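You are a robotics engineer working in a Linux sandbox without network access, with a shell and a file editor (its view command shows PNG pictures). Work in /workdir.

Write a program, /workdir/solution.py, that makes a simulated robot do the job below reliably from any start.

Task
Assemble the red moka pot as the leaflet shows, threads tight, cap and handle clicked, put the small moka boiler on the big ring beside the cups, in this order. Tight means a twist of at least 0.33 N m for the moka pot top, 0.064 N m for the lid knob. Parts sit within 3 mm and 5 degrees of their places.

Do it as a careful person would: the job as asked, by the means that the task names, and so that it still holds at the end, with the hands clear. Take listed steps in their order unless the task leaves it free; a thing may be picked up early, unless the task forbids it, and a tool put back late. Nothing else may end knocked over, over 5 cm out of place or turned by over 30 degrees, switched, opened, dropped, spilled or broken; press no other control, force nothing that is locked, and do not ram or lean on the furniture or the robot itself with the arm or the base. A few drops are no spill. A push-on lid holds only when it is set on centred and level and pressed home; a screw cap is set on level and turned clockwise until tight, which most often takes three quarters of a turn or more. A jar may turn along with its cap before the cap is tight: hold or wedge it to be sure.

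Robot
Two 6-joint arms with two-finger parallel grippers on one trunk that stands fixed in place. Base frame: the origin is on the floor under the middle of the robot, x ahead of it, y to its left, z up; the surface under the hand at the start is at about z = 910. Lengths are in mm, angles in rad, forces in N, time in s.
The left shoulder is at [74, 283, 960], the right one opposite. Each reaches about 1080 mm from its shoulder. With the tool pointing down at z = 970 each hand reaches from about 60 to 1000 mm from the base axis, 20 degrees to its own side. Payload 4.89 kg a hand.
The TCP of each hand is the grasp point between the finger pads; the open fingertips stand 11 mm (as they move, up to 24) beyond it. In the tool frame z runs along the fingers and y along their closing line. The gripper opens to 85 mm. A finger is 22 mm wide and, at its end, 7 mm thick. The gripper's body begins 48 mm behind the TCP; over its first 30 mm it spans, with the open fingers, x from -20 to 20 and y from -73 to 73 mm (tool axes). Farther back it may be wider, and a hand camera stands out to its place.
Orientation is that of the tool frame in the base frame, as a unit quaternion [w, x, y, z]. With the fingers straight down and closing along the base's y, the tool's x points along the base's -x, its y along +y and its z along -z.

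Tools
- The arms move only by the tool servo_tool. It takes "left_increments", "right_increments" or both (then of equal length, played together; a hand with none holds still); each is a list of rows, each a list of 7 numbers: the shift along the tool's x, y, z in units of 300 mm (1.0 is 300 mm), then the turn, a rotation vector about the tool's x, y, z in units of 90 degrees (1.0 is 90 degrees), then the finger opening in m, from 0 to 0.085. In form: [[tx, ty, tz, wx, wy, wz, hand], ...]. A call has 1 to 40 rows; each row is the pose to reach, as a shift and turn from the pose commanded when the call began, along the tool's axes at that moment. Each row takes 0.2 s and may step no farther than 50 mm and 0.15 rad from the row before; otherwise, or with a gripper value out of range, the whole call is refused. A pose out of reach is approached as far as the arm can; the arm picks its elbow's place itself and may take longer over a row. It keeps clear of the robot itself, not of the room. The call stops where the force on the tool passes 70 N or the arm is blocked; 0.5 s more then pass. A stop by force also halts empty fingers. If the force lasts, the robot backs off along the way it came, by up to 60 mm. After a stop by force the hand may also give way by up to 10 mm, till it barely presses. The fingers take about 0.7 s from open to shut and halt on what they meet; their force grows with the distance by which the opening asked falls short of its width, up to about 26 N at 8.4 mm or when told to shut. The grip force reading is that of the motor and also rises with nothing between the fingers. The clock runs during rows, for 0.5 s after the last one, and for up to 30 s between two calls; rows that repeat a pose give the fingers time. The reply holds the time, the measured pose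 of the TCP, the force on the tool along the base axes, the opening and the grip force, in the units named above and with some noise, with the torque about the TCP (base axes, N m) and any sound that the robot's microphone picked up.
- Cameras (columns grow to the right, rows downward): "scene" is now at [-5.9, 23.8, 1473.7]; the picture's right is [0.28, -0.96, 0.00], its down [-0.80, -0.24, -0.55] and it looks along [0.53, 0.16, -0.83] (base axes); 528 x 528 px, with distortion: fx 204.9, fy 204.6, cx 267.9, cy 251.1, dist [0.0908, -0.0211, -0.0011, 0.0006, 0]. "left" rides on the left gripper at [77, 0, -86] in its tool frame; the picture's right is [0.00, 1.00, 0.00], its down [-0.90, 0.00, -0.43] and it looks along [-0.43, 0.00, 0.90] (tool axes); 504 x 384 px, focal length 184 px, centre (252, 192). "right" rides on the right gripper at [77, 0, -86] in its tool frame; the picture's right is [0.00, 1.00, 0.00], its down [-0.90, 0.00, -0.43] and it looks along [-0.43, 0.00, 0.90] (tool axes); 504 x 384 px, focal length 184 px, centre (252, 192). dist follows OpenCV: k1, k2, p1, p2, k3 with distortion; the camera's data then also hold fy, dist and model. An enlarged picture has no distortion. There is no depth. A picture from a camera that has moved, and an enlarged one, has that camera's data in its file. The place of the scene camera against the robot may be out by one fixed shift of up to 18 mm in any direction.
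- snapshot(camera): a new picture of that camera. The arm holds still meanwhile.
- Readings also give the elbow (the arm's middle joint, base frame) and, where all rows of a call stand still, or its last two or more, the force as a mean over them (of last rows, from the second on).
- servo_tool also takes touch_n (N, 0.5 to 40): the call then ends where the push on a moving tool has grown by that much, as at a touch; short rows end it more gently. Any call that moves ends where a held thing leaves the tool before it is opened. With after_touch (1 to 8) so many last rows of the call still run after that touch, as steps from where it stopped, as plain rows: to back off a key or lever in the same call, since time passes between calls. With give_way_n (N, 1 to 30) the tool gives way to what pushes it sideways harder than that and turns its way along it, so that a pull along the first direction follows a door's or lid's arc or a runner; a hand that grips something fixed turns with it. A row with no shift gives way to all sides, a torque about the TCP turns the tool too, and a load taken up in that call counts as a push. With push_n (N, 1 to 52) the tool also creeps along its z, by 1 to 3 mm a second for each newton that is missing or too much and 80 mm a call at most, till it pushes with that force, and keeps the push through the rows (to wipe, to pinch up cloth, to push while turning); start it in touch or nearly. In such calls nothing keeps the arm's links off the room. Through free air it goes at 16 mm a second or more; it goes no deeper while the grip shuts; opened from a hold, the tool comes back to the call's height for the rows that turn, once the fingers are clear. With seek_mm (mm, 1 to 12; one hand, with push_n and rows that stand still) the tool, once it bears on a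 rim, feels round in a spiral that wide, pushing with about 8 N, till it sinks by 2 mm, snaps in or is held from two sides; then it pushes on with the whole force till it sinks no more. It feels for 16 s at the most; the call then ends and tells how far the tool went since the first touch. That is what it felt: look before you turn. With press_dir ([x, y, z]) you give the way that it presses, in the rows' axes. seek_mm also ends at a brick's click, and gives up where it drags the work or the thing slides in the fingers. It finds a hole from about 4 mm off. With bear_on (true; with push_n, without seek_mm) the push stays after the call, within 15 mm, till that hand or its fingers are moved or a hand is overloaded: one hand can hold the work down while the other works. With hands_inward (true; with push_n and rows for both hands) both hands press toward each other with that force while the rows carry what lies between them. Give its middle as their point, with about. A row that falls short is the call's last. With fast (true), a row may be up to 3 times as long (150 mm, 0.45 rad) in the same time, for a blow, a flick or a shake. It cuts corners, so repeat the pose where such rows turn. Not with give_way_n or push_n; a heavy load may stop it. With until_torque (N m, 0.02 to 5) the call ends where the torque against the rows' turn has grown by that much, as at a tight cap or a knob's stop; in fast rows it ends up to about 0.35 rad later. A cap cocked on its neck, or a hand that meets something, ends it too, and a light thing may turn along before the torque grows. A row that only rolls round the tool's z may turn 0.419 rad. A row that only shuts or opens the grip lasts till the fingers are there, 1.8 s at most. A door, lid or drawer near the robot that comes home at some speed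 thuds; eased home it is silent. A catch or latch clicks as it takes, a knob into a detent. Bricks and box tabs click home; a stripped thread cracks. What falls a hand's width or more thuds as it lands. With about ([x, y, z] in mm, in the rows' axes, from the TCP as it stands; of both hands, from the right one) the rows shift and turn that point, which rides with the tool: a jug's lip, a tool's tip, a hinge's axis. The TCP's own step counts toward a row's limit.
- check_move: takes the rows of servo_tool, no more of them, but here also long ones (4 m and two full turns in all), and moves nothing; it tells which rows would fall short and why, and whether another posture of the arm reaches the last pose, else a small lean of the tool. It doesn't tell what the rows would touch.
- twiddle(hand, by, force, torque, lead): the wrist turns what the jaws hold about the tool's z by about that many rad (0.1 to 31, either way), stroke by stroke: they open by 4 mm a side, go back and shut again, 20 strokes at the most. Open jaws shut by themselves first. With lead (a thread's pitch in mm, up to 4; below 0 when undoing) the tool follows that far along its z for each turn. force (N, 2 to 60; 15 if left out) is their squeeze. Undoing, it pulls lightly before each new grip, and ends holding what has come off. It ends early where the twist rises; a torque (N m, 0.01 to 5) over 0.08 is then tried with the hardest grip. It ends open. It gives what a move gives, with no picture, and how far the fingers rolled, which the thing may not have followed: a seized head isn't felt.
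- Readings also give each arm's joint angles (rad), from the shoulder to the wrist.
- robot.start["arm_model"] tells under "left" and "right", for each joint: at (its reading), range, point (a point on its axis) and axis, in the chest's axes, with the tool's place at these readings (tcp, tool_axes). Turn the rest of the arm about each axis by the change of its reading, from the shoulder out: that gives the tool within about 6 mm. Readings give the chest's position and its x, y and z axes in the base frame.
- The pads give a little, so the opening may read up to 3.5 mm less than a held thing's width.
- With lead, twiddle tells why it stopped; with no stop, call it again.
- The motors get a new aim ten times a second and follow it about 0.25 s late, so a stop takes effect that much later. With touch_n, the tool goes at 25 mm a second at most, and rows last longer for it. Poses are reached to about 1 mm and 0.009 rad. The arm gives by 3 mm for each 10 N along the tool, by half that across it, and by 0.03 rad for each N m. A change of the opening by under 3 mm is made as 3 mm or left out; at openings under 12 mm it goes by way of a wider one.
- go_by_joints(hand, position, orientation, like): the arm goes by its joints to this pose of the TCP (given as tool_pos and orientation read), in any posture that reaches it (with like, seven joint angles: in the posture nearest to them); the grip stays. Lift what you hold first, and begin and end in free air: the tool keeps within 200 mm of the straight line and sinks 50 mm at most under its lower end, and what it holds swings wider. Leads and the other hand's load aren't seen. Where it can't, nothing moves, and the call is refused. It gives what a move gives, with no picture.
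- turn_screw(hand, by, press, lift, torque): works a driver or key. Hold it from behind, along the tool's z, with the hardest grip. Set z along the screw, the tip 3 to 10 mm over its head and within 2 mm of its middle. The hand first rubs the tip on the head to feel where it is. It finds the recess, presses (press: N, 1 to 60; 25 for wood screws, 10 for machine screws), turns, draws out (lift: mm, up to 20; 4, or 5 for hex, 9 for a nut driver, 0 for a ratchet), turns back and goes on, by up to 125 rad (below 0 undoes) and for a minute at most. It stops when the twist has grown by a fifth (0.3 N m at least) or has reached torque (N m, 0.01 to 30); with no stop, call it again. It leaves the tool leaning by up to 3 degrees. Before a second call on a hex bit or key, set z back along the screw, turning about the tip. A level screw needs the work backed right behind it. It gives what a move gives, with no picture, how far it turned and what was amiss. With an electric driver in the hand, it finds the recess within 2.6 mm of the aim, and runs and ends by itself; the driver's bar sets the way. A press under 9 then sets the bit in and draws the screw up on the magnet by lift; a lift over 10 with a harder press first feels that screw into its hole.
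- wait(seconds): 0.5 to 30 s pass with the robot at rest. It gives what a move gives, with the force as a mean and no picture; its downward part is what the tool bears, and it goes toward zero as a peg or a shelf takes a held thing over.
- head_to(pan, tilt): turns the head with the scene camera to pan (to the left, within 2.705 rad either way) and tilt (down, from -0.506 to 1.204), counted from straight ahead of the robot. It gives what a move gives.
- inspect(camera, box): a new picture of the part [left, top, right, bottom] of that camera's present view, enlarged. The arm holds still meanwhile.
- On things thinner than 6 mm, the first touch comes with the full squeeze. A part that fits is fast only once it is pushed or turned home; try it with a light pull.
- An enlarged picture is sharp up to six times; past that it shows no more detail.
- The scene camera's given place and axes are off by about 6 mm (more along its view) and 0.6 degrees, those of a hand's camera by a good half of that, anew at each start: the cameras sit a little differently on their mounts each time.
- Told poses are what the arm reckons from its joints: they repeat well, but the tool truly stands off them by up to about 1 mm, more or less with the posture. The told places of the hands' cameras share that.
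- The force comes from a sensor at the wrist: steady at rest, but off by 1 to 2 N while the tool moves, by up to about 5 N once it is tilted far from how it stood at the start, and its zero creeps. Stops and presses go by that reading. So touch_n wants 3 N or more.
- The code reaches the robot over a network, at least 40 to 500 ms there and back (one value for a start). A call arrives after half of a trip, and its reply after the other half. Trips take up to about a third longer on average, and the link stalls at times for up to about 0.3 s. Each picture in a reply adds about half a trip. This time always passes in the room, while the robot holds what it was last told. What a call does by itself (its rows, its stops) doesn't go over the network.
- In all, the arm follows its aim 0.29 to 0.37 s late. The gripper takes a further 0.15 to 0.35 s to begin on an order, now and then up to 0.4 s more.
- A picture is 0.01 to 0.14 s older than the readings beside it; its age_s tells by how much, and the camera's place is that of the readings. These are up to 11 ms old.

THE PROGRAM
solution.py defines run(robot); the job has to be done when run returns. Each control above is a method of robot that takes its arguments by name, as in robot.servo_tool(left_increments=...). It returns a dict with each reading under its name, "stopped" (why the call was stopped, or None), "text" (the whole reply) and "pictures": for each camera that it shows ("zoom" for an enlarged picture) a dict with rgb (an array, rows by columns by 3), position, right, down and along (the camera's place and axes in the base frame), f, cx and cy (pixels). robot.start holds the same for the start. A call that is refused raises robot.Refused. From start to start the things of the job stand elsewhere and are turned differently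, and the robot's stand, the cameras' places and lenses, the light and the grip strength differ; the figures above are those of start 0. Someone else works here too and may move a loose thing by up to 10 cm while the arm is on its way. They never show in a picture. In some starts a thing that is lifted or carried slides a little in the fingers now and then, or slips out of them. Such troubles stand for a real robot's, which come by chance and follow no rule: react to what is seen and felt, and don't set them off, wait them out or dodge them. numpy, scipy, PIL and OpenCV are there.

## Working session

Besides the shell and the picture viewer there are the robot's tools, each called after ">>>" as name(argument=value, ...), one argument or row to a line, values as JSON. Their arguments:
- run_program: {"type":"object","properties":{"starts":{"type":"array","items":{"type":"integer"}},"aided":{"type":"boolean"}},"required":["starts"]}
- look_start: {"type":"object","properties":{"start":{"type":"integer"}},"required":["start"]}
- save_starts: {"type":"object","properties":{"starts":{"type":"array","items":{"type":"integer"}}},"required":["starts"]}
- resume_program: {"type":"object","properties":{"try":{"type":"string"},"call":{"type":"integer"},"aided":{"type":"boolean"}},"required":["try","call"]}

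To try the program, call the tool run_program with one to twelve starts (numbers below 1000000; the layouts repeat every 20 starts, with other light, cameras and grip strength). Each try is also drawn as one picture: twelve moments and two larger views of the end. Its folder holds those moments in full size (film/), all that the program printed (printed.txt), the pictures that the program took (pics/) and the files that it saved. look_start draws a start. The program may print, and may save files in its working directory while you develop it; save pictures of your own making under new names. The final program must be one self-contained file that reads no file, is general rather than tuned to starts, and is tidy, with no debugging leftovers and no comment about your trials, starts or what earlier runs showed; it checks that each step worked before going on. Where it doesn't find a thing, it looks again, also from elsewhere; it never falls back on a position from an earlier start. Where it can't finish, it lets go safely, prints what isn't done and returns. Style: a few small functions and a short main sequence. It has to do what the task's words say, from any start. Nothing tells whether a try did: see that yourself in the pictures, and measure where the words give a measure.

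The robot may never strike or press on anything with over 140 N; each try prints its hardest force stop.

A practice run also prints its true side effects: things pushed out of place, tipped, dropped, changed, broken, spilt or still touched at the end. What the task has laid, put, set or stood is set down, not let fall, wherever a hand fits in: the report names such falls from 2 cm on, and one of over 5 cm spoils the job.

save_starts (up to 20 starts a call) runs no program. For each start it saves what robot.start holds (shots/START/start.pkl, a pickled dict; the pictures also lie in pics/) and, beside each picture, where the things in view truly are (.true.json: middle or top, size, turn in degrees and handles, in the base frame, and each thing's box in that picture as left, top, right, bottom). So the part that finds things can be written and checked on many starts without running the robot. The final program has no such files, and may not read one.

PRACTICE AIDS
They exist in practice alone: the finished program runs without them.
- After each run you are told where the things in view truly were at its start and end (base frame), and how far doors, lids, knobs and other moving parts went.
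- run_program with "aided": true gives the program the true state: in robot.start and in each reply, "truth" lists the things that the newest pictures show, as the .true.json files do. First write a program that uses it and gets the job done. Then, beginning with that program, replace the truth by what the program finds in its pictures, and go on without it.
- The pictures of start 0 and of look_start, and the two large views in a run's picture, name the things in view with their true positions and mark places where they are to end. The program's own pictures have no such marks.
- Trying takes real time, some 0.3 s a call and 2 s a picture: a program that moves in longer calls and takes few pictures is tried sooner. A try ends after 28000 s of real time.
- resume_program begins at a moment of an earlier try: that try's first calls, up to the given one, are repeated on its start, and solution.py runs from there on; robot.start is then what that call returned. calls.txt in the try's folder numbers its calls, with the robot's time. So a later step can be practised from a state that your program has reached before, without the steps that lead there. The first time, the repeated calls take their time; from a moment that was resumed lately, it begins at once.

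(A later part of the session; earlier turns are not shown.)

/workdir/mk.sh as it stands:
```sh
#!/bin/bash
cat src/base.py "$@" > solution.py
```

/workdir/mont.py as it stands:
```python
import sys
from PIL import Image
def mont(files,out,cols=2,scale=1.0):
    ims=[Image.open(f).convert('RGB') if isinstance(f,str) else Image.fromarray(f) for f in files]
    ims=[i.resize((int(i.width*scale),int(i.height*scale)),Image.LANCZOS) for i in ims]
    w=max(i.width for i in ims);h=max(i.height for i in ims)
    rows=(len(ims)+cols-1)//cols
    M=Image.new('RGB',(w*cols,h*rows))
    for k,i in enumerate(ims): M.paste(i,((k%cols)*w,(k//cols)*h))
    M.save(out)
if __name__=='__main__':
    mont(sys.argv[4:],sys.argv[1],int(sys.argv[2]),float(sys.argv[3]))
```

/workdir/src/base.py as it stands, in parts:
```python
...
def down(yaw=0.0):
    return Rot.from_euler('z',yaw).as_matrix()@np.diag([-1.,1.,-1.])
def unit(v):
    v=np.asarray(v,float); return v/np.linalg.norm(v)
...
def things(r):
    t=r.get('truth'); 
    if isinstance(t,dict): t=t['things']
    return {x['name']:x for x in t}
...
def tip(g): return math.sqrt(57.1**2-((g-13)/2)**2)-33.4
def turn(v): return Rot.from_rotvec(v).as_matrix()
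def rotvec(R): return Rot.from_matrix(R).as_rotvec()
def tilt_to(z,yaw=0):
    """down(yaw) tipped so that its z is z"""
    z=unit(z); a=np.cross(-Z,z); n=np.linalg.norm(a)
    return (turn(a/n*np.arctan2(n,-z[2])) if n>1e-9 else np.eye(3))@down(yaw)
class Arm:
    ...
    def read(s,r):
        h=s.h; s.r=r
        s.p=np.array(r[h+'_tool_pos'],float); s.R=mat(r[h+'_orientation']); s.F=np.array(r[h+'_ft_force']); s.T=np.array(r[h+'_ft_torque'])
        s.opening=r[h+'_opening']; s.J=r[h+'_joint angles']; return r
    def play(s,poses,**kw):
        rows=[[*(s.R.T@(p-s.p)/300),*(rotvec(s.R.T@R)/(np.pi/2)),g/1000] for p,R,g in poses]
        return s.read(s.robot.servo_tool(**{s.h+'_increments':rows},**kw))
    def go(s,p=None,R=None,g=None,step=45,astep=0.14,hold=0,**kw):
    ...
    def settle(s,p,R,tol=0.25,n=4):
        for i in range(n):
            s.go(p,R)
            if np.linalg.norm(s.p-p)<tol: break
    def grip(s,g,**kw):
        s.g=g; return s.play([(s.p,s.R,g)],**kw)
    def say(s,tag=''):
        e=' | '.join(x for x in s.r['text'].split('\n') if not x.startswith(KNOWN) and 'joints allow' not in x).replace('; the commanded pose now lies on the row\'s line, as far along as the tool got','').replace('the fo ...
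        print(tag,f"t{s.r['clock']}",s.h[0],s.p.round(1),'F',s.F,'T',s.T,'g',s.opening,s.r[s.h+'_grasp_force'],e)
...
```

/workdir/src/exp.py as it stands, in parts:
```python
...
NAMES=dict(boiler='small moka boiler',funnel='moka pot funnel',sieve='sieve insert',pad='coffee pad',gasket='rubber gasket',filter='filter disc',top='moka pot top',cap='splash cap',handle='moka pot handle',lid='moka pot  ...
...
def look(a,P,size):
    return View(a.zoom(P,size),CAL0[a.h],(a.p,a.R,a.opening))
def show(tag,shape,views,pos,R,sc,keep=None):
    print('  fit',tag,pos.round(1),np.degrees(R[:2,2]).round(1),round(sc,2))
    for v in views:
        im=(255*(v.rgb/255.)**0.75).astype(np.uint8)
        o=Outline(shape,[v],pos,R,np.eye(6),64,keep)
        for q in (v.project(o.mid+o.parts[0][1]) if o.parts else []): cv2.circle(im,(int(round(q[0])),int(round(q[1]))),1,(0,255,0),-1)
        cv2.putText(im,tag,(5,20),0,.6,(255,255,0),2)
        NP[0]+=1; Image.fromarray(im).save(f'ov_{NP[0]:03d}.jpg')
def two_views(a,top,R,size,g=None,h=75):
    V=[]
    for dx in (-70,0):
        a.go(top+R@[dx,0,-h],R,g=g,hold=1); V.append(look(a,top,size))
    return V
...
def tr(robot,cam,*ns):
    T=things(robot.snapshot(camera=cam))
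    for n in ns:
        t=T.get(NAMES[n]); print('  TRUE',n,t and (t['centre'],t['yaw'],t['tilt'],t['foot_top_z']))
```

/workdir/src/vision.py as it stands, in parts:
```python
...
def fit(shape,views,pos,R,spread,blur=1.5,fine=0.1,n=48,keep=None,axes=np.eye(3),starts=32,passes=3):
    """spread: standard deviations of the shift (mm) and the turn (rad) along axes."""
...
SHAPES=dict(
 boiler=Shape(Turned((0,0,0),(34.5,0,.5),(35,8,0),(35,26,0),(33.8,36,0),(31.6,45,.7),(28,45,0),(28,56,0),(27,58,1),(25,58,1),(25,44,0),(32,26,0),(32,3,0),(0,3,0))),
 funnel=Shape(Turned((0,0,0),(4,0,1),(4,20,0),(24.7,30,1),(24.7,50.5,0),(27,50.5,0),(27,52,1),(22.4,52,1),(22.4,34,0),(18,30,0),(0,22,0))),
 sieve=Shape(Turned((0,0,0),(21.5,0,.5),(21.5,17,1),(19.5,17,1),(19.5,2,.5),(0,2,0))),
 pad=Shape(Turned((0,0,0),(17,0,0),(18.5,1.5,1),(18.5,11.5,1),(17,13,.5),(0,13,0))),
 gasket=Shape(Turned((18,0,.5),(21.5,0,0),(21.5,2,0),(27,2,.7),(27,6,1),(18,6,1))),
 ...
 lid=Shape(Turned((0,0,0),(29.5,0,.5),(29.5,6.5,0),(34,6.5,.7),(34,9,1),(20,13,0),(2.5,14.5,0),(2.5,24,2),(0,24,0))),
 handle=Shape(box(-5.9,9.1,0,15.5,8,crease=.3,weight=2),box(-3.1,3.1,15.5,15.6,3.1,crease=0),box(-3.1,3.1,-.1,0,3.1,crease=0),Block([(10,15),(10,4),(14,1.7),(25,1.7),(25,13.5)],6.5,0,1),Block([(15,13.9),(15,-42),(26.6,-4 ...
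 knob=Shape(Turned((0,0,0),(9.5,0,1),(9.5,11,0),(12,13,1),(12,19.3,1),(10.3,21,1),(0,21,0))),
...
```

>>> resume_program(
  try="015_start0",
  call=230,
  aided=true,
)

```text
start 0: the program ran to its end; ended at 363 s after 50 calls; force stops 0; side effects: none; picture: runs/016_start0/film.png
truly, at the start (base frame, mm): small moka boiler middle [510.0, 81.0, 939.0], turned -110.0 degrees; moka pot funnel middle [510.0, 247.0, 944.0], turned -165.0 degrees; sieve insert middle [381.0, 521.0, 918.0], turned 60.0 degrees; coffee pad middle [558.0, 404.0, 921.0], turned -91.0 degrees; rubber gasket middle [406.0, 381.0, 929.0], turned -90.0 degrees; filter disc middle [406.0, 281.0, 928.0], turned -90.0 degrees; moka pot lid middle [520.0, -54.0, 930.0], turned -67.0 degrees; moka pot top middle [371.0, 111.0, 950.0], turned -161.0 degrees; splash cap middle [378.0, -41.0, 926.0], turned 20.0 degrees; moka pot handle middle [406.0, -89.0, 926.0], turned -86.0 degrees; lid knob middle [458.0, -157.0, 928.0], turned -13.0 degrees; big ring beside the cups top [745.0, -195.0, 912.0], turned -90.0 degrees; long beech board middle [451.0, 331.0, 924.0], turned -90.0 degrees; saucer middle [680.0, 260.0, 918.0], turned -90.0 degrees; short beech board middle [459.0, -99.0, 914.0], turned -86.0 degrees; saucer middle [700.0, 400.0, 918.0], turned -90.0 degrees
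truly, at the end (base frame, mm): small moka boiler middle [516.0, 81.0, 939.0], turned 159.0 degrees; moka pot lid middle [520.0, -54.0, 930.0], turned -67.0 degrees; moka pot top middle [511.0, 78.0, 997.0], turned -167.0 degrees; splash cap middle [515.0, 79.0, 1020.0], turned 20.0 degrees; moka pot handle middle [406.0, -89.0, 926.0], turned -86.0 degrees; lid knob middle [458.0, -157.0, 928.0], turned -13.0 degrees; big ring beside the cups top [745.0, -195.0, 912.0], turned -90.0 degrees; espresso cup middle [645.0, 80.0, 938.0], turned 150.0 degrees; short beech board middle [459.0, -99.0, 914.0], turned -86.0 degrees; espresso cup middle [750.0, 70.0, 938.0], turned 110.0 degrees; saucer middle [680.0, 260.0, 918.0], turned -90.0 degrees; teaspoon middle [730.0, 175.0, 917.0], turned 5.0 degrees; long beech board middle [451.0, 331.0, 924.0], turned -90.0 degrees; moka pot leaflet middle [441.0, -502.0, 1043.0], turned -98.0 degrees; top cutlery unit drawer middle [540.0, 202.0, 780.0], slid to 0.0 (shut 0.0, open 475.0); sugar bowl lid middle [885.0, 145.0, 986.0], turned -90.0 degrees
truly, parts that move: top cutlery unit drawer slides from 0 (shut) to 475 (open) mm: 0 at the start, 0 to 0 on the way, 0 at the end; oven mode dial turns from 0 (shut) to 270 (open) degrees: 0 at the start, 0 to 0 on the way, 0 at the end; second cutlery unit drawer slides from 0 (shut) to 475 (open) mm: 0 at the start, 0 to 0 on the way, 0 at the end
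42.3] T [0.29 0.17 0.46] g 72.2 18.9 
  TRUE top ([510.0, 78.0, 997.0], -155.0, 0, [957.0, 1037.0])
  TRUE boiler ([515.0, 82.0, 939.0], 169.0, 0, [910.0, 968.0])
turn t307.7 l [ 514.6   78.8 1000.7] F [-2.8  0.7 41.2] T [0.2  0.12 0.45] g 72.5 19.4 
  TRUE top ([511.0, 78.0, 997.0], -161.0, 0, [957.0, 1037.0])
  TRUE boiler ([516.0, 81.0, 939.0], 164.0, 0, [910.0, 968.0])
turn t309.7 l [ 514.4   78.6 1000.5] F [-3.8  1.  43.3] T [0.24 0.06 0.49] g 72.5 20.2 
  TRUE top ([511.0, 78.0, 997.0], -166.0, 0, [957.0, 1037.0])
  TRUE boiler ([516.0, 81.0, 939.0], 159.0, 0, [910.0, 968.0])
ease t311.0 l [ 514.6   78.7 1000.5] F [-3.8  1.  40.7] T [ 0.27 -0.14  0.13] g 72.5 21.0 
open t313.2 l [ 514.7   78.8 1000.6] F [-0.9  0.1 -0.7] T [-0.02 -0.15  0.02] g 85.0 0.0 
up t314.5 l [ 514.1   79.8 1062. ] F [-0.9 -0.1 -0.6] T [ 0.   -0.14 -0.01] g 85.0 0.0 
  TRUE top ([511.0, 78.0, 997.0], -167.0, 0, [957.0, 1037.0])
  TRUE boiler ([516.0, 81.0, 939.0], 159.0, 0, [910.0, 968.0])
  fit cap [379.1 -40.5 912.5] [-0.1 -0.3] 0.4
at cap t326.2 l [379.1 -40.6 945.1] F [-0.7  1.1 -0.1] T [-0.15 -0.11  0.02] g 32.0 0.1 
grip t327.7 l [379.2 -40.6 945.1] F [-0.5  0.7 -0.2] T [-0.09 -0.08  0.01] g 19.5 22.3 
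  fit cap in hand [ 511.3   80.8 1099.8] [ 0.4 -0.7] 0.62
  rel [ 0.2  0.  32.6] -> [ 0.6  0.2 30.8] [-0.3 -0.4]
  fit top [513.9  79.  955.6] [0. 0.] 0.51
down t343.7 l [ 514.8   79.  1047.2] F [-0.5  0.5  0. ] T [-0.09 -0.08  0.03] g 19.5 21.8 stopped in row 8 (left hand): touch
  foot at [ 0.5 -0.1 60.8]
push t345.6 l [ 514.9   78.8 1040.4] F [1.5 0.9 4.5] T [-0.05 -0.06  0.02] g 19.5 21.9 
  foot at [ 0.6 -0.3 54. ]
  TRUE top ([511.0, 78.0, 997.0], -167.0, 0, [957.0, 1037.0])
  TRUE cap ([515.0, 79.0, 1022.0], 20.0, 0, [1014.0, 1030.0])
touch t352.2 l [ 514.    78.9 1052.9] F [-0.3  1.   0.7] T [-0.13 -0.02  0.02] g 0.0 20.9 stopped in row 4 (left hand): touch
  tips 73.93852314994876
push t354.0 l [ 513.9   78.7 1051.7] F [-2.1  2.  11.5] T [-0.1   0.08  0.01] g 0.0 15.8 heard: snap
  tips 72.73852314994872
push t355.9 l [ 514.    78.6 1051.7] F [-2.7  2.2 17.3] T [-0.06  0.09  0.02] g 0.0 16.1 
  tips 72.73852314994872
push t357.7 l [ 514.1   78.5 1051.7] F [-3.4  3.1 23.7] T [-0.12  0.12  0.01] g 0.0 15.5 
  tips 72.73852314994872
push t359.6 l [ 514.3   78.4 1051.6] F [-4.3  3.3 30. ] T [-0.07  0.15  0.02] g 0.0 16.0 
  tips 72.63852314994858
  TRUE top ([511.0, 78.0, 997.0], -167.0, 0, [957.0, 1037.0])
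  TRUE cap ([515.0, 79.0, 1020.0], 20.0, 0, [1012.0, 1028.0])
```

```bash
cd /workdir && tail -2 runs/016_start0/calls.txt; cat > src/t10.py <<'EOF'
def run(robot):
    L=Arm(robot,'left'); G=Arm(robot,'right'); S=SHAPES['handle']
    L.go([480,250,1250],down(0),g=30); L.say()
    yaw=np.radians(-86); u=np.array([np.cos(yaw),np.sin(yaw),0]); w=np.array([-u[1],u[0],0])
    R=np.c_[u,np.cross(w,u),w]; pos=np.array([406,-89,926.])+u*(-17+5.9)+w*(29.5-15.5)
    G.go([406,-89,1100],down(),g=85)
    V=two_views(G,np.array([406,-89,934.]),down(),90)
    pos,R,sc=fit(S,V,pos,R,[3,3,2,.02,.02,.1]); show('handle',S,V,pos,R,sc)
    w=unit(R[:,2]*[1,1,0]); Rt=np.c_[-w,np.cross(-Z,-w),-Z]
    p=pos+R@[21.3,0,-30]+Z*(tip(12)-5.5)
    G.go(p+Z*30,Rt,g=26); G.settle(p+Z*16,Rt); G.go(p,Rt,step=4,touch_n=4); G.grip(0); G.say('grip')
    rel=G.R.T@(pos-G.p),G.R.T@R
    G.go(G.p+Z*80,step=20)
    Rg=tilt_to([0,1,-1],np.pi/2); H=np.array([450,-40,1080.])
    G.go(H-Rg@rel[0],Rg); G.say('offer'); print(G.J)
    pos,R=G.p+G.R@rel[0],G.R@rel[1]
    Rr=np.c_[R[:,0],-R[:,1],-R[:,2]]; p=pos+R@[6.5,0,3+tip(16)]
    print(Rr)
    L.go(p+R[:,2]*110,Rr); L.say('near'); print(L.J)
    V=[]
    for d in ([-50,0,-70],[0,0,-35]):
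        L.go(p+Rr@d,Rr,hold=1); L.say(); V.append(look(L,pos+R@[10,0,-5],80))
    pos2,R2,sc=fit(S,V,pos,R,[2,2,2,.05,.05,.05]); show('offered',S,V,pos2,R2,sc); print(pos,pos2,np.degrees(rotvec(R.T@R2)))
    pos,R=pos2,R2; Rr=np.c_[R[:,0],-R[:,1],-R[:,2]]; p=pos+R@[6.5,0,3+tip(16)]
    L.settle(p+R[:,2]*20,Rr); L.go(p,Rr,step=5,touch_n=4); L.say('at'); L.grip(0); L.say('take'); G.read(L.r); G.say()
    rel=L.R.T@(pos-L.p),L.R.T@R
    G.grip(26); G.go(G.p-G.R[:,2]*80,step=20); G.go([400,-250,1280],down()); G.say()
    top=np.array([514,79,956.]); yaw=np.radians(-167)
    L.read(G.r); L.go([470,70,1150],down(yaw+np.pi)); L.say(); print(L.J)
    pos,R=L.p+L.R@rel[0],L.R@rel[1]; v=look(L,pos+R@[10,0,0],70)
    pos2,R2,sc=fit(S,[v],pos,R,[1.5,.5,1.5,.01,.06,.01],axes=L.R); show('in hand',S,[v],pos2,R2,sc); print(rel[0],L.R.T@(pos2-L.p),np.degrees(rotvec(R.T@R2)))
    pickle.dump((rel,(L.R.T@(pos2-L.p),L.R.T@R2)),open('rel.pkl','wb'))
EOF
./mk.sh src/vision.py src/exp.py src/t10.py
```

```text
279 363.0 s snapshot
280 363.2 s inspect
```

>>> resume_program(
  try="016_start0",
  call=280,
  aided=true,
)

```text
start 0: the program ran to its end; ended at 409 s after 28 calls; force stops 0; side effects: none; picture: runs/017_start0/film.png
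truly, at the start (base frame, mm): small moka boiler middle [510.0, 81.0, 939.0], turned -110.0 degrees; moka pot funnel middle [510.0, 247.0, 944.0], turned -165.0 degrees; sieve insert middle [381.0, 521.0, 918.0], turned 60.0 degrees; coffee pad middle [558.0, 404.0, 921.0], turned -91.0 degrees; rubber gasket middle [406.0, 381.0, 929.0], turned -90.0 degrees; filter disc middle [406.0, 281.0, 928.0], turned -90.0 degrees; moka pot lid middle [520.0, -54.0, 930.0], turned -67.0 degrees; moka pot top middle [371.0, 111.0, 950.0], turned -161.0 degrees; splash cap middle [378.0, -41.0, 926.0], turned 20.0 degrees; moka pot handle middle [406.0, -89.0, 926.0], turned -86.0 degrees; lid knob middle [458.0, -157.0, 928.0], turned -13.0 degrees; big ring beside the cups top [745.0, -195.0, 912.0], turned -90.0 degrees; long beech board middle [451.0, 331.0, 924.0], turned -90.0 degrees; saucer middle [680.0, 260.0, 918.0], turned -90.0 degrees; short beech board middle [459.0, -99.0, 914.0], turned -86.0 degrees; saucer middle [700.0, 400.0, 918.0], turned -90.0 degrees
truly, at the end (base frame, mm): small moka boiler middle [516.0, 81.0, 939.0], turned 159.0 degrees; moka pot lid middle [520.0, -54.0, 930.0], turned -67.0 degrees; moka pot top middle [511.0, 78.0, 997.0], turned -167.0 degrees; splash cap middle [515.0, 79.0, 1020.0], turned 20.0 degrees; moka pot handle middle [437.0, -54.0, 926.0], turned -51.0 degrees; lid knob middle [458.0, -157.0, 928.0], turned -13.0 degrees; big ring beside the cups top [745.0, -195.0, 912.0], turned -90.0 degrees; espresso cup middle [645.0, 80.0, 938.0], turned 150.0 degrees; short beech board middle [459.0, -99.0, 914.0], turned -86.0 degrees; espresso cup middle [750.0, 70.0, 938.0], turned 110.0 degrees; long beech board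 middle [451.0, 331.0, 924.0], turned -90.0 degrees; saucer middle [680.0, 260.0, 918.0], turned -90.0 degrees; teaspoon middle [730.0, 175.0, 917.0], turned 5.0 degrees; moka pot leaflet middle [441.0, -502.0, 1043.0], turned -98.0 degrees; top cutlery unit drawer middle [540.0, 202.0, 780.0], slid to 0.0 (shut 0.0, open 475.0)
truly, parts that move: top cutlery unit drawer slides from 0 (shut) to 475 (open) mm: 0 at the start, 0 to 0 on the way, 0 at the end; oven mode dial turns from 0 (shut) to 270 (open) degrees: 0 at the start, 0 to 0 on the way, 0 at the end; second cutlery unit drawer slides from 0 (shut) to 475 (open) mm: 0 at the start, 0 to 0 on the way, 0 at the end
 t365.3 l [ 480.9  249.6 1250.4] F [-0.1  0.3 -0.9] T [-0.03 -0.03  0.  ] g 30.4 0.1 
  fit handle [417.8 -76.4 926.6] [57.2  3.8] 0.45
grip t381.1 r [388.8 -99.8 944.6] F [ 0.2 -0.1 -0.1] T [ 0.01 -0.03  0.01] g 12.5 25.5 
offer t385.0 r [ 439.   -84.3 1053.1] F [-0.8  0.7 -0.8] T [-0.11 -0.14 -0.07] g 0.0 21.2 heard: thud | stopped in row 8 (right hand): the held thing left the tool; the commanded pose is now the measured one
[0.248, -0.176, 0.0, 2.117, 2.229, 1.154, -0.637]
[[ 0.82 -0.17 -0.55]
 [-0.56 -0.45 -0.69]
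 [-0.13  0.88 -0.46]]
near t389.9 l [ 521.5   48.2 1116.8] F [0.9 1.2 0.4] T [-0.01  0.07  0.04] g 30.4 0.0 
[0.115, 0.379, 0.0, 1.333, 0.918, 0.719, 2.36]
 t391.4 l [ 459.8   48.4 1103.7] F [1.9 0.7 0.3] T [ 0.    0.16 -0.11] g 30.4 0.0 
 t393.0 l [ 480.    -3.6 1082. ] F [0.6 1.7 0.3] T [-0.07  0.08  0.09] g 30.4 0.0 
  fit offered [ 441.6  -45.4 1053.7] [35.  36.7] 0.06
[ 441.06  -42.95 1054.2 ] [ 441.62  -45.36 1053.69] [ 0.84  4.39 -1.3 ]
at t396.4 l [ 462.9  -32.6 1064.8] F [1.8 1.5 0.4] T [-0.03  0.15 -0.01] g 30.4 0.0 
take t397.9 l [ 462.9  -32.6 1064.8] F [2.  1.4 0.3] T [-0.04  0.18 -0.03] g 0.0 20.9 
 t397.9 r [ 439.   -84.2 1053.1] F [-0.8  0.8 -0.6] T [-0.13 -0.11 -0.07] g 0.0 21.4 
 t403.8 r [ 399.9 -250.  1279.9] F [ 0.2 -0.1 -0.6] T [0.03 0.02 0.  ] g 26.1 0.0 
 t408.2 l [ 469.3   69.8 1150.5] F [-0.2  0.2 -0.7] T [-0.01 -0.03  0.01] g 0.0 21.2 
[0.459, 0.075, 0.0, 1.473, 1.543, 1.576, 0.688]
  fit in hand [ 473.6   71.2 1122.8] [2.3 0.7] 0.18
[-6.68  0.1  26.36] [-4.48  0.2  27.66] [ 0.29 -2.26 -1.6 ]
```

```bash
cd /workdir && sed -n '281,300p' runs/017_start0/calls.txt | tr '\n' ';'; python3 mont.py /tmp/a.png 4 0.8 runs/017_start0/ov_00[1-4].jpg
```

```text
281 365.3 s servo_tool;282 367.8 s servo_tool;283 369.4 s servo_tool;284 369.5 s inspect;285 371.0 s servo_tool;286 371.2 s inspect;287 373.4 s servo_tool;288 374.4 s servo_tool;289 375.4 s servo_tool;290 376.6 s servo_tool;291 377.7 s servo_tool;292 379.5 s servo_tool;293 381.1 s servo_tool;294 382.8 s servo_tool;295 385.0 s servo_tool;296 389.9 s servo_tool;297 391.4 s servo_tool;298 391.5 s inspect;299 393.0 s servo_tool;300 393.1 s inspect;
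```

View /tmp/a.png

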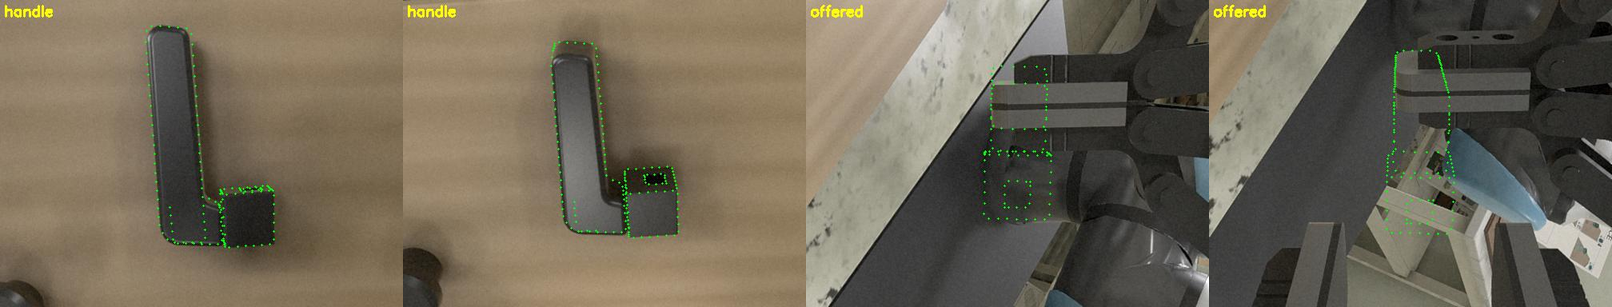

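```bash
cd /workdir && python3 - <<'EOF'
s=open('src/t10.py').read()
s=s.replace("    L.go([480,250,1250],down(0),g=30); L.say()\n","    G.go([437,-54,1100],down(.6),g=85)\n").replace("yaw=np.radians(-86)","yaw=np.radians(-51)").replace("[406,-89,926.]","[437,-54,926.]").replace("    G.go([406,-89,1100],down(),g=85)\n","").replace("np.array([406,-89,934.]),down(),90","np.array([437,-54,934.]),down(.6),90")
s=s.replace("    pos,R,sc=fit(S,V,pos,R,[3,3,2,.02,.02,.1]); show","    pos,R,sc=max((fit(S,V,np.array([437,-54,926.])-11.1*u+14*k*w,np.c_[u,np.cross(k*w,u),k*w],[3,3,2,.02,.02,.1]) for k in (1,-1)),key=lambda f:f[2]); show")
s=s.replace("    Rg=tilt_to","""    pos,R=G.p+G.R@rel[0],G.R@rel[1]; v=look(G,pos+R@[10,0,-15],80)
    pos2,R2,sc=fit(S,[v],pos,R,[1.5,.5,1.5,.01,.06,.01],axes=G.R); show('giver',S,[v],pos2,R2,sc); print(rel[0],G.R.T@(pos2-G.p),np.degrees(rotvec(R.T@R2)))
    Rg=tilt_to""")
s=s.replace("    pos,R=G.p+G.R@rel[0],G.R@rel[1]\n    Rr","    if G.r['stopped']: return\n    pos,R=G.p+G.R@rel[0],G.R@rel[1]\n    Rr")
s=s.replace("    pos,R=pos2,R2; Rr","    Rr")
open('src/t10.py','w').write(s)
EOF
./mk.sh src/vision.py src/exp.py src/t10.py
```

```text
(no output)
```

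>>> resume_program(
  try="017_start0",
  call=295,
  aided=true,
)

```text
start 0: the program ran to its end; ended at 437 s after 30 calls; force stops 0; side effects: none; picture: runs/018_start0/film.png
truly, at the start (base frame, mm): small moka boiler middle [510.0, 81.0, 939.0], turned -110.0 degrees; moka pot funnel middle [510.0, 247.0, 944.0], turned -165.0 degrees; sieve insert middle [381.0, 521.0, 918.0], turned 60.0 degrees; coffee pad middle [558.0, 404.0, 921.0], turned -91.0 degrees; rubber gasket middle [406.0, 381.0, 929.0], turned -90.0 degrees; filter disc middle [406.0, 281.0, 928.0], turned -90.0 degrees; moka pot lid middle [520.0, -54.0, 930.0], turned -67.0 degrees; moka pot top middle [371.0, 111.0, 950.0], turned -161.0 degrees; splash cap middle [378.0, -41.0, 926.0], turned 20.0 degrees; moka pot handle middle [406.0, -89.0, 926.0], turned -86.0 degrees; lid knob middle [458.0, -157.0, 928.0], turned -13.0 degrees; big ring beside the cups top [745.0, -195.0, 912.0], turned -90.0 degrees; long beech board middle [451.0, 331.0, 924.0], turned -90.0 degrees; saucer middle [680.0, 260.0, 918.0], turned -90.0 degrees; short beech board middle [459.0, -99.0, 914.0], turned -86.0 degrees; saucer middle [700.0, 400.0, 918.0], turned -90.0 degrees
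truly, at the end (base frame, mm): small moka boiler middle [516.0, 81.0, 939.0], turned 159.0 degrees; moka pot lid middle [520.0, -54.0, 930.0], turned -67.0 degrees; moka pot top middle [511.0, 78.0, 997.0], turned -167.0 degrees; splash cap middle [515.0, 79.0, 1020.0], turned 20.0 degrees; moka pot handle middle [419.0, -173.0, 926.0], turned -167.0 degrees; lid knob middle [458.0, -157.0, 928.0], turned -13.0 degrees; big ring beside the cups top [745.0, -195.0, 912.0], turned -90.0 degrees; espresso cup middle [645.0, 80.0, 938.0], turned 150.0 degrees; short beech board middle [459.0, -99.0, 914.0], turned -86.0 degrees; espresso cup middle [750.0, 70.0, 938.0], turned 110.0 degrees; long beech board middle [451.0, 331.0, 924.0], turned -90.0 degrees; saucer middle [680.0, 260.0, 918.0], turned -90.0 degrees; teaspoon middle [730.0, 175.0, 917.0], turned 5.0 degrees; moka pot leaflet middle [441.0, -502.0, 1043.0], turned -98.0 degrees; top cutlery unit drawer middle [540.0, 202.0, 780.0], slid to 0.0 (shut 0.0, open 475.0)
truly, parts that move: top cutlery unit drawer slides from 0 (shut) to 475 (open) mm: 0 at the start, 0 to 0 on the way, 0 at the end; oven mode dial turns from 0 (shut) to 270 (open) degrees: 0 at the start, 0 to 0 on the way, 0 at the end
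  fit handle [441.2 -37.7 927.3] [43.  37.9] 0.01
grip t398.6 r [432.8 -73.5 946.1] F [-0.1 -0.2 -0.4] T [ 0.01 -0.05  0.03] g 0.0 20.6 
  fit giver [ 441.5  -37.6 1006.6] [43.  37.9] 0.0
[-29.9   21.35  18.95] [-29.98  21.39  18.96] [-0.05 -0.03  0.  ]
offer t403.3 r [ 471.9  -74.5 1072.9] F [-0.9  1.2 -1. ] T [-0.12 -0.13 -0.12] g 0.0 21.2 
[0.096, -0.084, 0.0, 2.046, 2.061, 0.789, -1.431]
[[ 1.   -0.   -0.  ]
 [-0.   -0.7  -0.71]
 [ 0.    0.71 -0.7 ]]
near t411.2 l [ 457.3   57.7 1176.8] F [-2.2  1.4  0.7] T [-0.07 -0.23  0.21] g 30.4 0.0 
[0.138, -0.162, 0.0, 1.85, 1.827, 0.791, -2.955]
 t412.7 l [ 406.7   28.9 1149.1] F [-1.8  0.5  0.1] T [-0.04 -0.19  0.18] g 30.4 0.1 
 t414.3 l [ 457.8    4.2 1123.2] F [-2.   0.8  0.4] T [-0.05 -0.22  0.2 ] g 30.4 0.0 
  fit offered [ 454.   -41.3 1083.3] [-2.5 43.7] 0.07
[ 450.65  -39.91 1080.71] [ 454.02  -41.32 1083.28] [-4.29 -2.65  0.5 ]
at t420.6 l [ 457.5  -21.2 1099.9] F [-1.7  0.4  0.6] T [ 0.02 -0.17  0.17] g 30.4 0.1 
take t422.2 l [ 457.5  -21.2 1099.8] F [-2.   0.3  0.7] T [ 0.04 -0.21  0.19] g 0.0 21.3 
 t422.2 r [ 471.7  -74.6 1072.7] F [-1.   1.4 -0.5] T [-0.16 -0.15 -0.13] g 0.0 20.9 
 t429.2 r [ 400.9 -250.2 1280.8] F [ 0.1  0.1 -0.6] T [-0.02  0.01  0.  ] g 26.1 0.1 
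 t437.1 l [ 469.6   69.6 1149.4] F [-0.4  0.6 -0.1] T [-0.09 -0.06  0.  ] g 0.0 21.0 
[0.456, 0.072, 0.0, 1.478, 1.55, 1.571, 0.681]
  fit in hand [ 476.    71.6 1123.7] [7.8 1.8] 0.16
[-6.92 -0.22 26.71] [-6.7   0.54 25.72] [ 0.46 -8.15 -1.2 ]
```

```bash
cd /workdir && python3 - <<'EOF'
s=open('src/t10.py').read()
s=s.replace("    G.go([437,-54,1100],down(.6),g=85)\n","    t=things(robot.snapshot(camera='scene'))[NAMES['handle']]; print(t); C=np.array(t['centre'])\n    G.go([C[0],C[1],1100],down(0),g=85)\n").replace("yaw=np.radians(-51)","yaw=np.radians(t['yaw'])").replace("np.array([437,-54,926.])","C").replace("np.array([437,-54,934.]),down(.6)","C+Z*8,down(0)")
s=s.replace("    w=unit(R[:,2]*","    if sc<.2: return\n    w=unit(R[:,2]*")
open('src/t10.py','w').write(s)
EOF
./mk.sh src/vision.py src/exp.py src/t10.py
```

```text
(no output)
```

>>> resume_program(
  try="017_start0",
  call=295,
  aided=true,
)

```text
start 0: the program ran to its end; ended at 393 s after 6 calls; force stops 0; side effects: none; picture: runs/019_start0/film.png
truly, at the start (base frame, mm): small moka boiler middle [510.0, 81.0, 939.0], turned -110.0 degrees; moka pot funnel middle [510.0, 247.0, 944.0], turned -165.0 degrees; sieve insert middle [381.0, 521.0, 918.0], turned 60.0 degrees; coffee pad middle [558.0, 404.0, 921.0], turned -91.0 degrees; rubber gasket middle [406.0, 381.0, 929.0], turned -90.0 degrees; filter disc middle [406.0, 281.0, 928.0], turned -90.0 degrees; moka pot lid middle [520.0, -54.0, 930.0], turned -67.0 degrees; moka pot top middle [371.0, 111.0, 950.0], turned -161.0 degrees; splash cap middle [378.0, -41.0, 926.0], turned 20.0 degrees; moka pot handle middle [406.0, -89.0, 926.0], turned -86.0 degrees; lid knob middle [458.0, -157.0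, 928.0], turned -13.0 degrees; big ring beside the cups top [745.0, -195.0, 912.0], turned -90.0 degrees; long beech board middle [451.0, 331.0, 924.0], turned -90.0 degrees; saucer middle [680.0, 260.0, 918.0], turned -90.0 degrees; short beech board middle [459.0, -99.0, 914.0], turned -86.0 degrees; saucer middle [700.0, 400.0, 918.0], turned -90.0 degrees
truly, at the end (base frame, mm): small moka boiler middle [516.0, 81.0, 939.0], turned 159.0 degrees; moka pot lid middle [522.0, -54.0, 930.0], turned -66.0 degrees; moka pot top middle [511.0, 78.0, 997.0], turned -167.0 degrees; splash cap middle [515.0, 79.0, 1020.0], turned 20.0 degrees; moka pot handle middle [473.0, -116.0, 926.0], turned 140.0 degrees; lid knob middle [458.0, -157.0, 928.0], turned -13.0 degrees; big ring beside the cups top [745.0, -195.0, 912.0], turned -90.0 degrees; short beech board middle [459.0, -99.0, 914.0], turned -86.0 degrees; espresso cup middle [645.0, 80.0, 938.0], turned 150.0 degrees; long beech board middle [451.0, 331.0, 924.0], turned -90.0 degrees; espresso cup middle [750.0, 70.0, 938.0], turned 110.0 degrees; saucer middle [680.0, 260.0, 918.0], turned -90.0 degrees; oven mode dial middle [325.0, -230.0, 802.0], turned to 0.0 degrees (shut 0.0, open 270.0); saucer middle [700.0, 400.0, 918.0], turned -90.0 degrees; teaspoon middle [730.0, 175.0, 917.0], turned 5.0 degrees
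truly, parts that move: oven mode dial turns from 0 (shut) to 270 (open) degrees: 0 at the start, 0 to 0 on the way, 0 at the end; top cutlery unit drawer slides from 0 (shut) to 475 (open) mm: 0 at the start, 0 to 0 on the way, 0 at the end
{'name': 'moka pot handle', 'centre': [462.0, -49.0, 1070.0], 'size': [34.0, 16.0, 59.0], 'yaw': -1.0, 'tilt': 46, 'foot_top_z': [1044.0, 1097.0]}
  fit handle [ 454.3  -34.1 1073.6] [-1.1 57.3] 0.11
```

```bash
cd /workdir && python3 - <<'EOF'
s=open('src/t10.py').read()
a=s.index("    t=things("); b=s.index("    pos,R=G.p+G.R@rel[0],G.R@rel[1]; v=look")
s=s[:a]+"    G.g=0; rel=np.array([-30,21.3,18.2]),np.array([[0,-1,0],[0,0,1],[-1,0,0.]]).T\n"+s[b:]
s=s.replace("    L.go(p+R[:,2]*110,Rr)","    L.go(p+R[:,2]*110,Rr,g=30)")
s=s.replace("    pickle.dump","""    rel=L.R.T@(pos2-L.p),L.R.T@R2
    tr(robot,'left','handle','top'); St=SHAPES['top']
    V=[]
    for d in ([-30,0,-60],[30,0,-50],[-10,50,-50]):
        L.go(top+Z*81+L.R@d+turn(Z*yaw)@[40,0,0]+Z*35,hold=1); V.append(look(L,top+Z*65+turn(Z*yaw)@[10,0,0],100))
    tp,tR,sc=fit(St,V,top,turn(Z*yaw),[2,2,2,0,0,.05]); show('top',St,V,tp,tR,sc); print(np.degrees(rotvec(tR)))
    R=tR@rel[1].T; p=tp+tR@[40.5,0,72.5]-R@rel[0]
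    L.go(p+Z*60,R); L.settle(p+Z*4,R); L.say('above'); look(L,tp+tR@[45,0,75],70)
    L.go(p-Z*16,R,step=2,touch_n=4); L.say('down'); print('socket at',tR.T@(L.p+L.R@rel[0]-tp)); look(L,tp+tR@[45,0,75],70)
    tr(robot,'left','handle','top')
    pickle.dump""")
open('src/t10.py','w').write(s)
EOF
./mk.sh src/vision.py src/exp.py src/t10.py
```

```text
(no output)
```

>>> resume_program(
  try="017_start0",
  call=295,
  aided=true,
)

```text
start 0: the program ran to its end; ended at 433 s after 36 calls; force stops 1, the hardest at 70 N; side effects: pot top is still touched; pot handle is still touched; picture: runs/020_start0/film.png
truly, at the start (base frame, mm): small moka boiler middle [510.0, 81.0, 939.0], turned -110.0 degrees; moka pot funnel middle [510.0, 247.0, 944.0], turned -165.0 degrees; sieve insert middle [381.0, 521.0, 918.0], turned 60.0 degrees; coffee pad middle [558.0, 404.0, 921.0], turned -91.0 degrees; rubber gasket middle [406.0, 381.0, 929.0], turned -90.0 degrees; filter disc middle [406.0, 281.0, 928.0], turned -90.0 degrees; moka pot lid middle [520.0, -54.0, 930.0], turned -67.0 degrees; moka pot top middle [371.0, 111.0, 950.0], turned -161.0 degrees; splash cap middle [378.0, -41.0, 926.0], turned 20.0 degrees; moka pot handle middle [406.0, -89.0, 926.0], turned -86.0 degrees; lid knob middle [458.0, -157.0, 928.0], turned -13.0 degrees; big ring beside the cups top [745.0, -195.0, 912.0], turned -90.0 degrees; long beech board middle [451.0, 331.0, 924.0], turned -90.0 degrees; saucer middle [680.0, 260.0, 918.0], turned -90.0 degrees; short beech board middle [459.0, -99.0, 914.0], turned -86.0 degrees; saucer middle [700.0, 400.0, 918.0], turned -90.0 degrees
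truly, at the end (base frame, mm): small moka boiler middle [517.0, 81.0, 939.0], turned 159.0 degrees; moka pot lid middle [520.0, -54.0, 930.0], turned -67.0 degrees; moka pot top middle [512.0, 78.0, 997.0], turned -167.0 degrees; splash cap middle [516.0, 79.0, 1020.0], turned 20.0 degrees; moka pot handle middle [472.0, 68.0, 1023.0], turned -167.0 degrees; lid knob middle [458.0, -157.0, 928.0], turned -13.0 degrees; big ring beside the cups top [745.0, -195.0, 912.0], turned -90.0 degrees; espresso cup middle [645.0, 80.0, 938.0], turned 150.0 degrees; short beech board middle [459.0, -99.0, 914.0], turned -86.0 degrees; long beech board middle [451.0, 331.0, 924.0], turned -90.0 degrees; espresso cup middle [750.0, 70.0, 938.0], turned 110.0 degrees; saucer middle [680.0, 260.0, 918.0], turned -90.0 degrees; top cutlery unit drawer middle [540.0, 202.0, 780.0], slid to 0.0 (shut 0.0, open 475.0); teaspoon middle [730.0, 175.0, 917.0], turned 5.0 degrees; moka pot leaflet middle [441.0, -502.0, 1043.0], turned -98.0 degrees; oven mode dial middle [325.0, -230.0, 802.0], turned to 0.0 degrees (shut 0.0, open 270.0)
truly, parts that move: oven mode dial turns from 0 (shut) to 270 (open) degrees: 0 at the start, 0 to 0 on the way, 0 at the end; top cutlery unit drawer slides from 0 (shut) to 475 (open) mm: 0 at the start, 0 to 0 on the way, 0 at the end
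  fit giver [ 449.8  -40.3 1081.2] [-1.2 37.7] 0.47
[-30.   21.3  18.2] [-31.24  22.1   17.22] [ 4.07 -1.43 -0.05]
offer t387.4 r [ 471.5  -73.6 1071. ] F [-1.3  1.1 -1. ] T [-0.12 -0.19 -0.14] g 12.5 25.7 
[0.099, -0.08, 0.0, 2.044, 2.059, 0.794, -1.435]
[[ 1.    0.   -0.  ]
 [ 0.   -0.7  -0.71]
 [-0.    0.71 -0.7 ]]
near t393.7 l [ 457.2   57.4 1175.5] F [-1.9  0.9  0. ] T [-0.08 -0.2   0.18] g 30.4 0.0 
[0.141, -0.161, 0.0, 1.848, 1.826, 0.796, -2.944]
 t395.2 l [ 406.7   29.6 1147.7] F [-1.6  1.1 -0.1] T [-0.12 -0.16  0.15] g 30.4 0.0 
 t396.9 l [ 456.3    4.  1122.1] F [-2.3  0.9  0.1] T [-0.09 -0.24  0.23] g 30.4 0.0 
  fit offered [ 449.1  -38.5 1078.5] [-0.4 39.5] 0.38
[ 450.19  -39.5  1079.25] [ 449.11  -38.52 1078.47] [ 1.57 -0.47 -0.91]
at t403.1 l [ 456.5  -20.1 1098. ] F [-2.5  0.9  0.2] T [-0.07 -0.25  0.25] g 30.4 0.0 
take t404.6 l [ 456.4  -19.9 1097.9] F [-2.   2.7  0.1] T [-0.23 -0.18  0.32] g 16.0 26.0 
 t404.6 r [ 471.4  -73.8 1071.3] F [-1.1 -0.1 -0.2] T [ 0.03 -0.16 -0.23] g 12.5 25.9 
 t411.5 r [ 400.3 -249.8 1280. ] F [ 0.  -0.2 -0.7] T [ 0.01 -0.01 -0.01] g 26.5 0.0 
 t419.3 l [ 470.4   70.4 1150.8] F [-0.3  0.7 -0.5] T [-0.1  -0.05  0.01] g 16.0 25.6 
[0.456, 0.07, 0.0, 1.478, 1.553, 1.574, 0.682]
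  fit in hand [ 471.4   71.  1129.5] [3.1 0.7] 0.41
[-6.32  0.56 27.02] [-1.06  0.36 21.27] [ 0.12 -3.64 -0.11]
  TRUE handle ([467.0, 70.0, 1111.0], -167.0, 1, [1081.0, 1141.0])
  TRUE top ([511.0, 78.0, 997.0], -167.0, 0, [957.0, 1037.0])
  fit top [514.   78.5 955. ] [0. 0.] 0.3
[  -0.     -0.   -166.89]
above t430.8 l [ 472.4   68.5 1060. ] F [-2.7  1.2  3.8] T [-0.11 -0.16  0.03] g 16.0 25.5 stops so far: 1, the hardest at 70 N | stopped in row 1 (left hand): the force on the tool passed its limit at 70 N (the readings are from after the stop); the commanded pose is now the measured one
down t432.3 l [ 472.1   68.5 1060. ] F [-0.4  0.7  1.7] T [-0.09 -0.16  0.  ] g 16.0 25.2 stops so far: 1, the hardest at 70 N | stopped in row 3 (left hand): touch
socket at [40.46 -0.07 83.87]
  TRUE handle ([472.0, 68.0, 1023.0], -167.0, 7, [991.0, 1054.0])
  TRUE top ([512.0, 78.0, 997.0], -167.0, 0, [957.0, 1037.0])
```

```bash
cd /workdir && python3 mont.py /tmp/a.png 3 1 runs/020_start0/ov_00[1-7].jpg $(ls runs/020_start0/pics/*zoom.png | tail -2); sed -n '296,335p' runs/020_start0/calls.txt | tr '\n' ';'
```

```text
296 386.1 s inspect;297 387.4 s servo_tool;298 392.3 s servo_tool;299 393.7 s servo_tool;300 395.2 s servo_tool;301 395.3 s inspect;302 396.9 s servo_tool;303 397.0 s inspect;304 398.4 s servo_tool;305 399.5 s servo_tool;306 400.5 s servo_tool;307 401.5 s servo_tool;308 403.1 s servo_tool;309 404.6 s servo_tool;310 406.2 s servo_tool;311 408.1 s servo_tool;312 411.5 s servo_tool;313 416.3 s servo_tool;314 419.3 s servo_tool;315 419.5 s inspect;316 419.9 s snapshot;317 421.3 s servo_tool;318 421.4 s inspect;319 422.9 s servo_tool;320 423.1 s inspect;321 424.6 s servo_tool;322 424.8 s inspect;323 426.6 s servo_tool;324 427.8 s servo_tool;325 428.9 s servo_tool;326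 429.9 s servo_tool;327 430.8 s servo_tool;328 431.0 s inspect;329 432.3 s servo_tool;330 432.5 s inspect;331 432.7 s snapshot;
```

View /tmp/a.png

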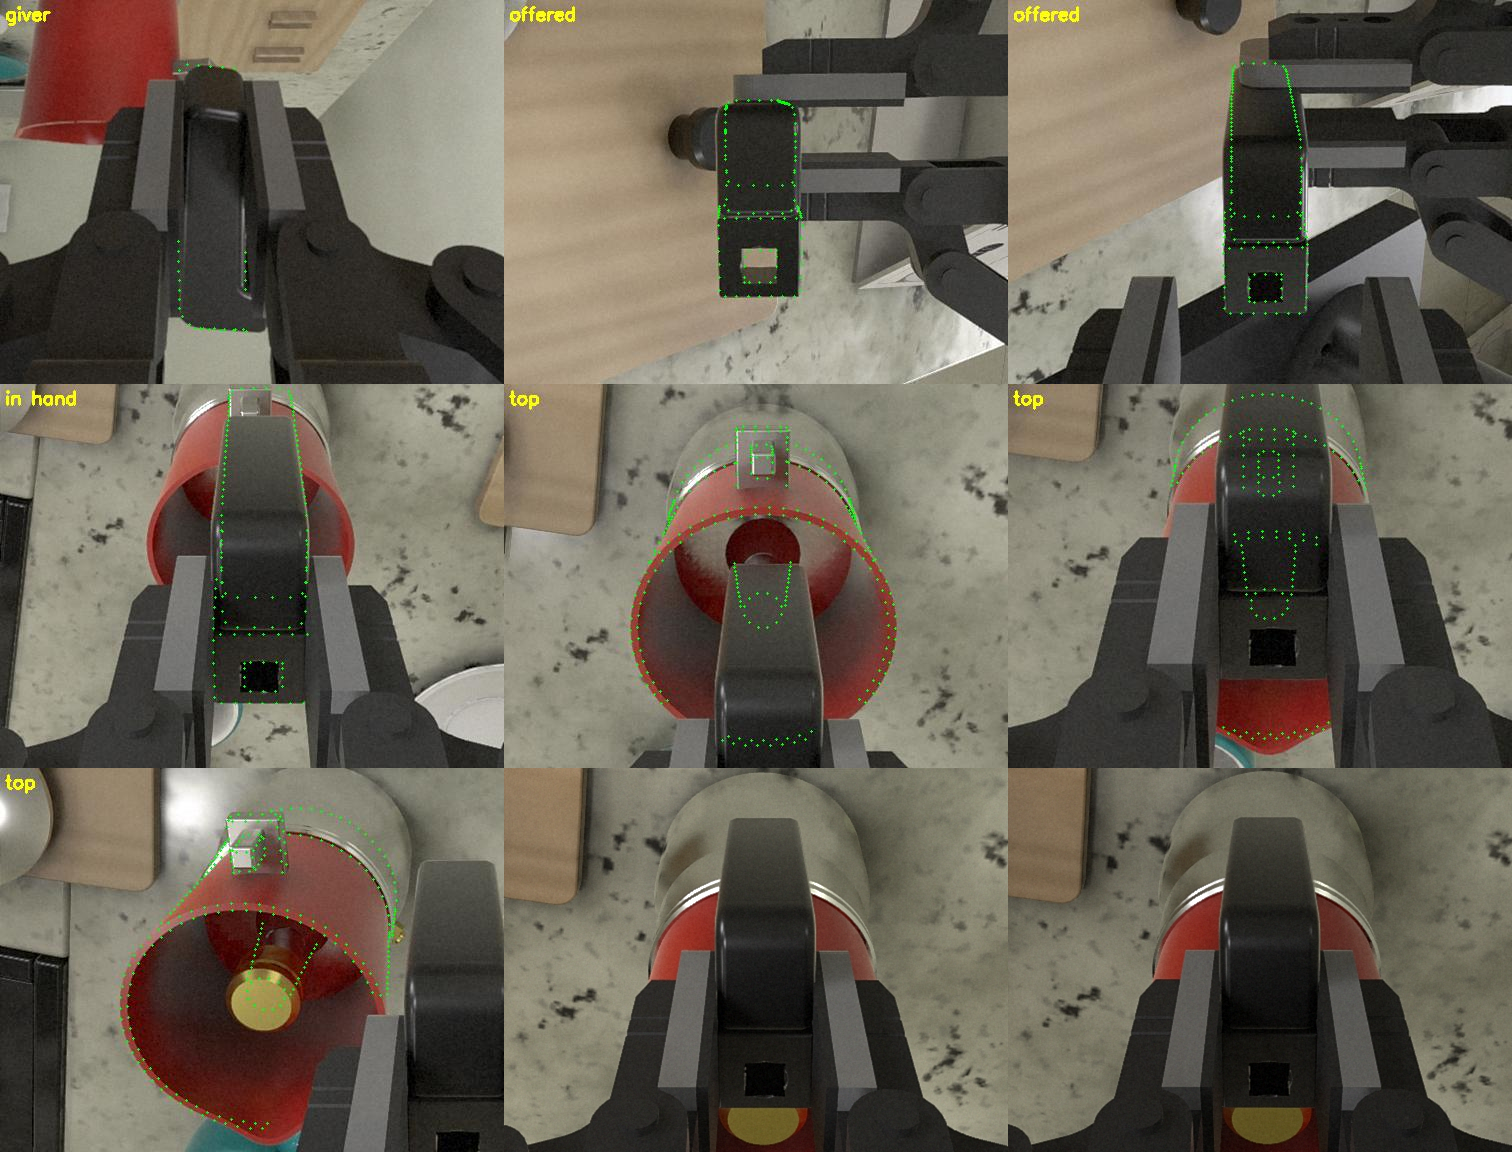

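```bash
cd /workdir && sed -i 's/,6.5,0,1)/,7.8,0,1.2)/g' src/vision.py && cat > src/t11.py <<'EOF'
def run(robot):
    L=Arm(robot,'left'); S=SHAPES['handle']; L.g=0
    rel=np.array([-6.3,0,27.]),np.diag([1,-1,-1.])
    top=np.array([514,79,956.]); yaw=np.radians(-167)
    L.go(L.p+L.R@[0,70,0],hold=1)
    pos,R=L.p+L.R@rel[0],L.R@rel[1]; v=look(L,pos+R@[10,0,0],70)
    pos2,R2,sc=fit(S,[v],pos,R,[1.5,.5,1.5,.01,.06,.01],axes=L.R); show('in hand',S,[v],pos2,R2,sc); print(rel[0],L.R.T@(pos2-L.p),np.degrees(rotvec(R.T@R2)))
    rel=L.R.T@(pos2-L.p),L.R.T@R2
    St=SHAPES['top']; V=[]
    for d in ([-40,0,-60],[10,60,-50],[10,-60,-50]):
        L.go(top+Z*81+L.R@d+turn(Z*yaw)@[40,0,0]+Z*35,hold=1); V.append(look(L,top+Z*65+turn(Z*yaw)@[10,0,0],100))
    tp,tR,sc=fit(St,V,top,turn(Z*yaw),[2,2,2,0,0,.05]); show('top',St,V,tp,tR,sc); print(np.degrees(rotvec(tR)))
    R=tR@rel[1].T; p=tp+tR@[40.5,0,72.5]-R@rel[0]
    L.go(p+Z*60,R); L.settle(p+Z*20,R); L.go(p+Z*3,R,step=4,touch_n=4); L.say('above')
    L.go(p-Z*16,R,step=2,touch_n=4); L.say('down'); print('socket at',tR.T@(L.p+L.R@rel[0]-tp)); look(L,tp+tR@[45,0,75],70)
    tr(robot,'left','handle','top')
    L.play([(L.p,L.R,0)]*5,push_n=8,seek_mm=3); L.say('seek'); print('socket at',tR.T@(L.p+L.R@rel[0]-tp))
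    tr(robot,'left','handle','top')
EOF
./mk.sh src/vision.py src/exp.py src/t11.py
```

```text
(no output)
```

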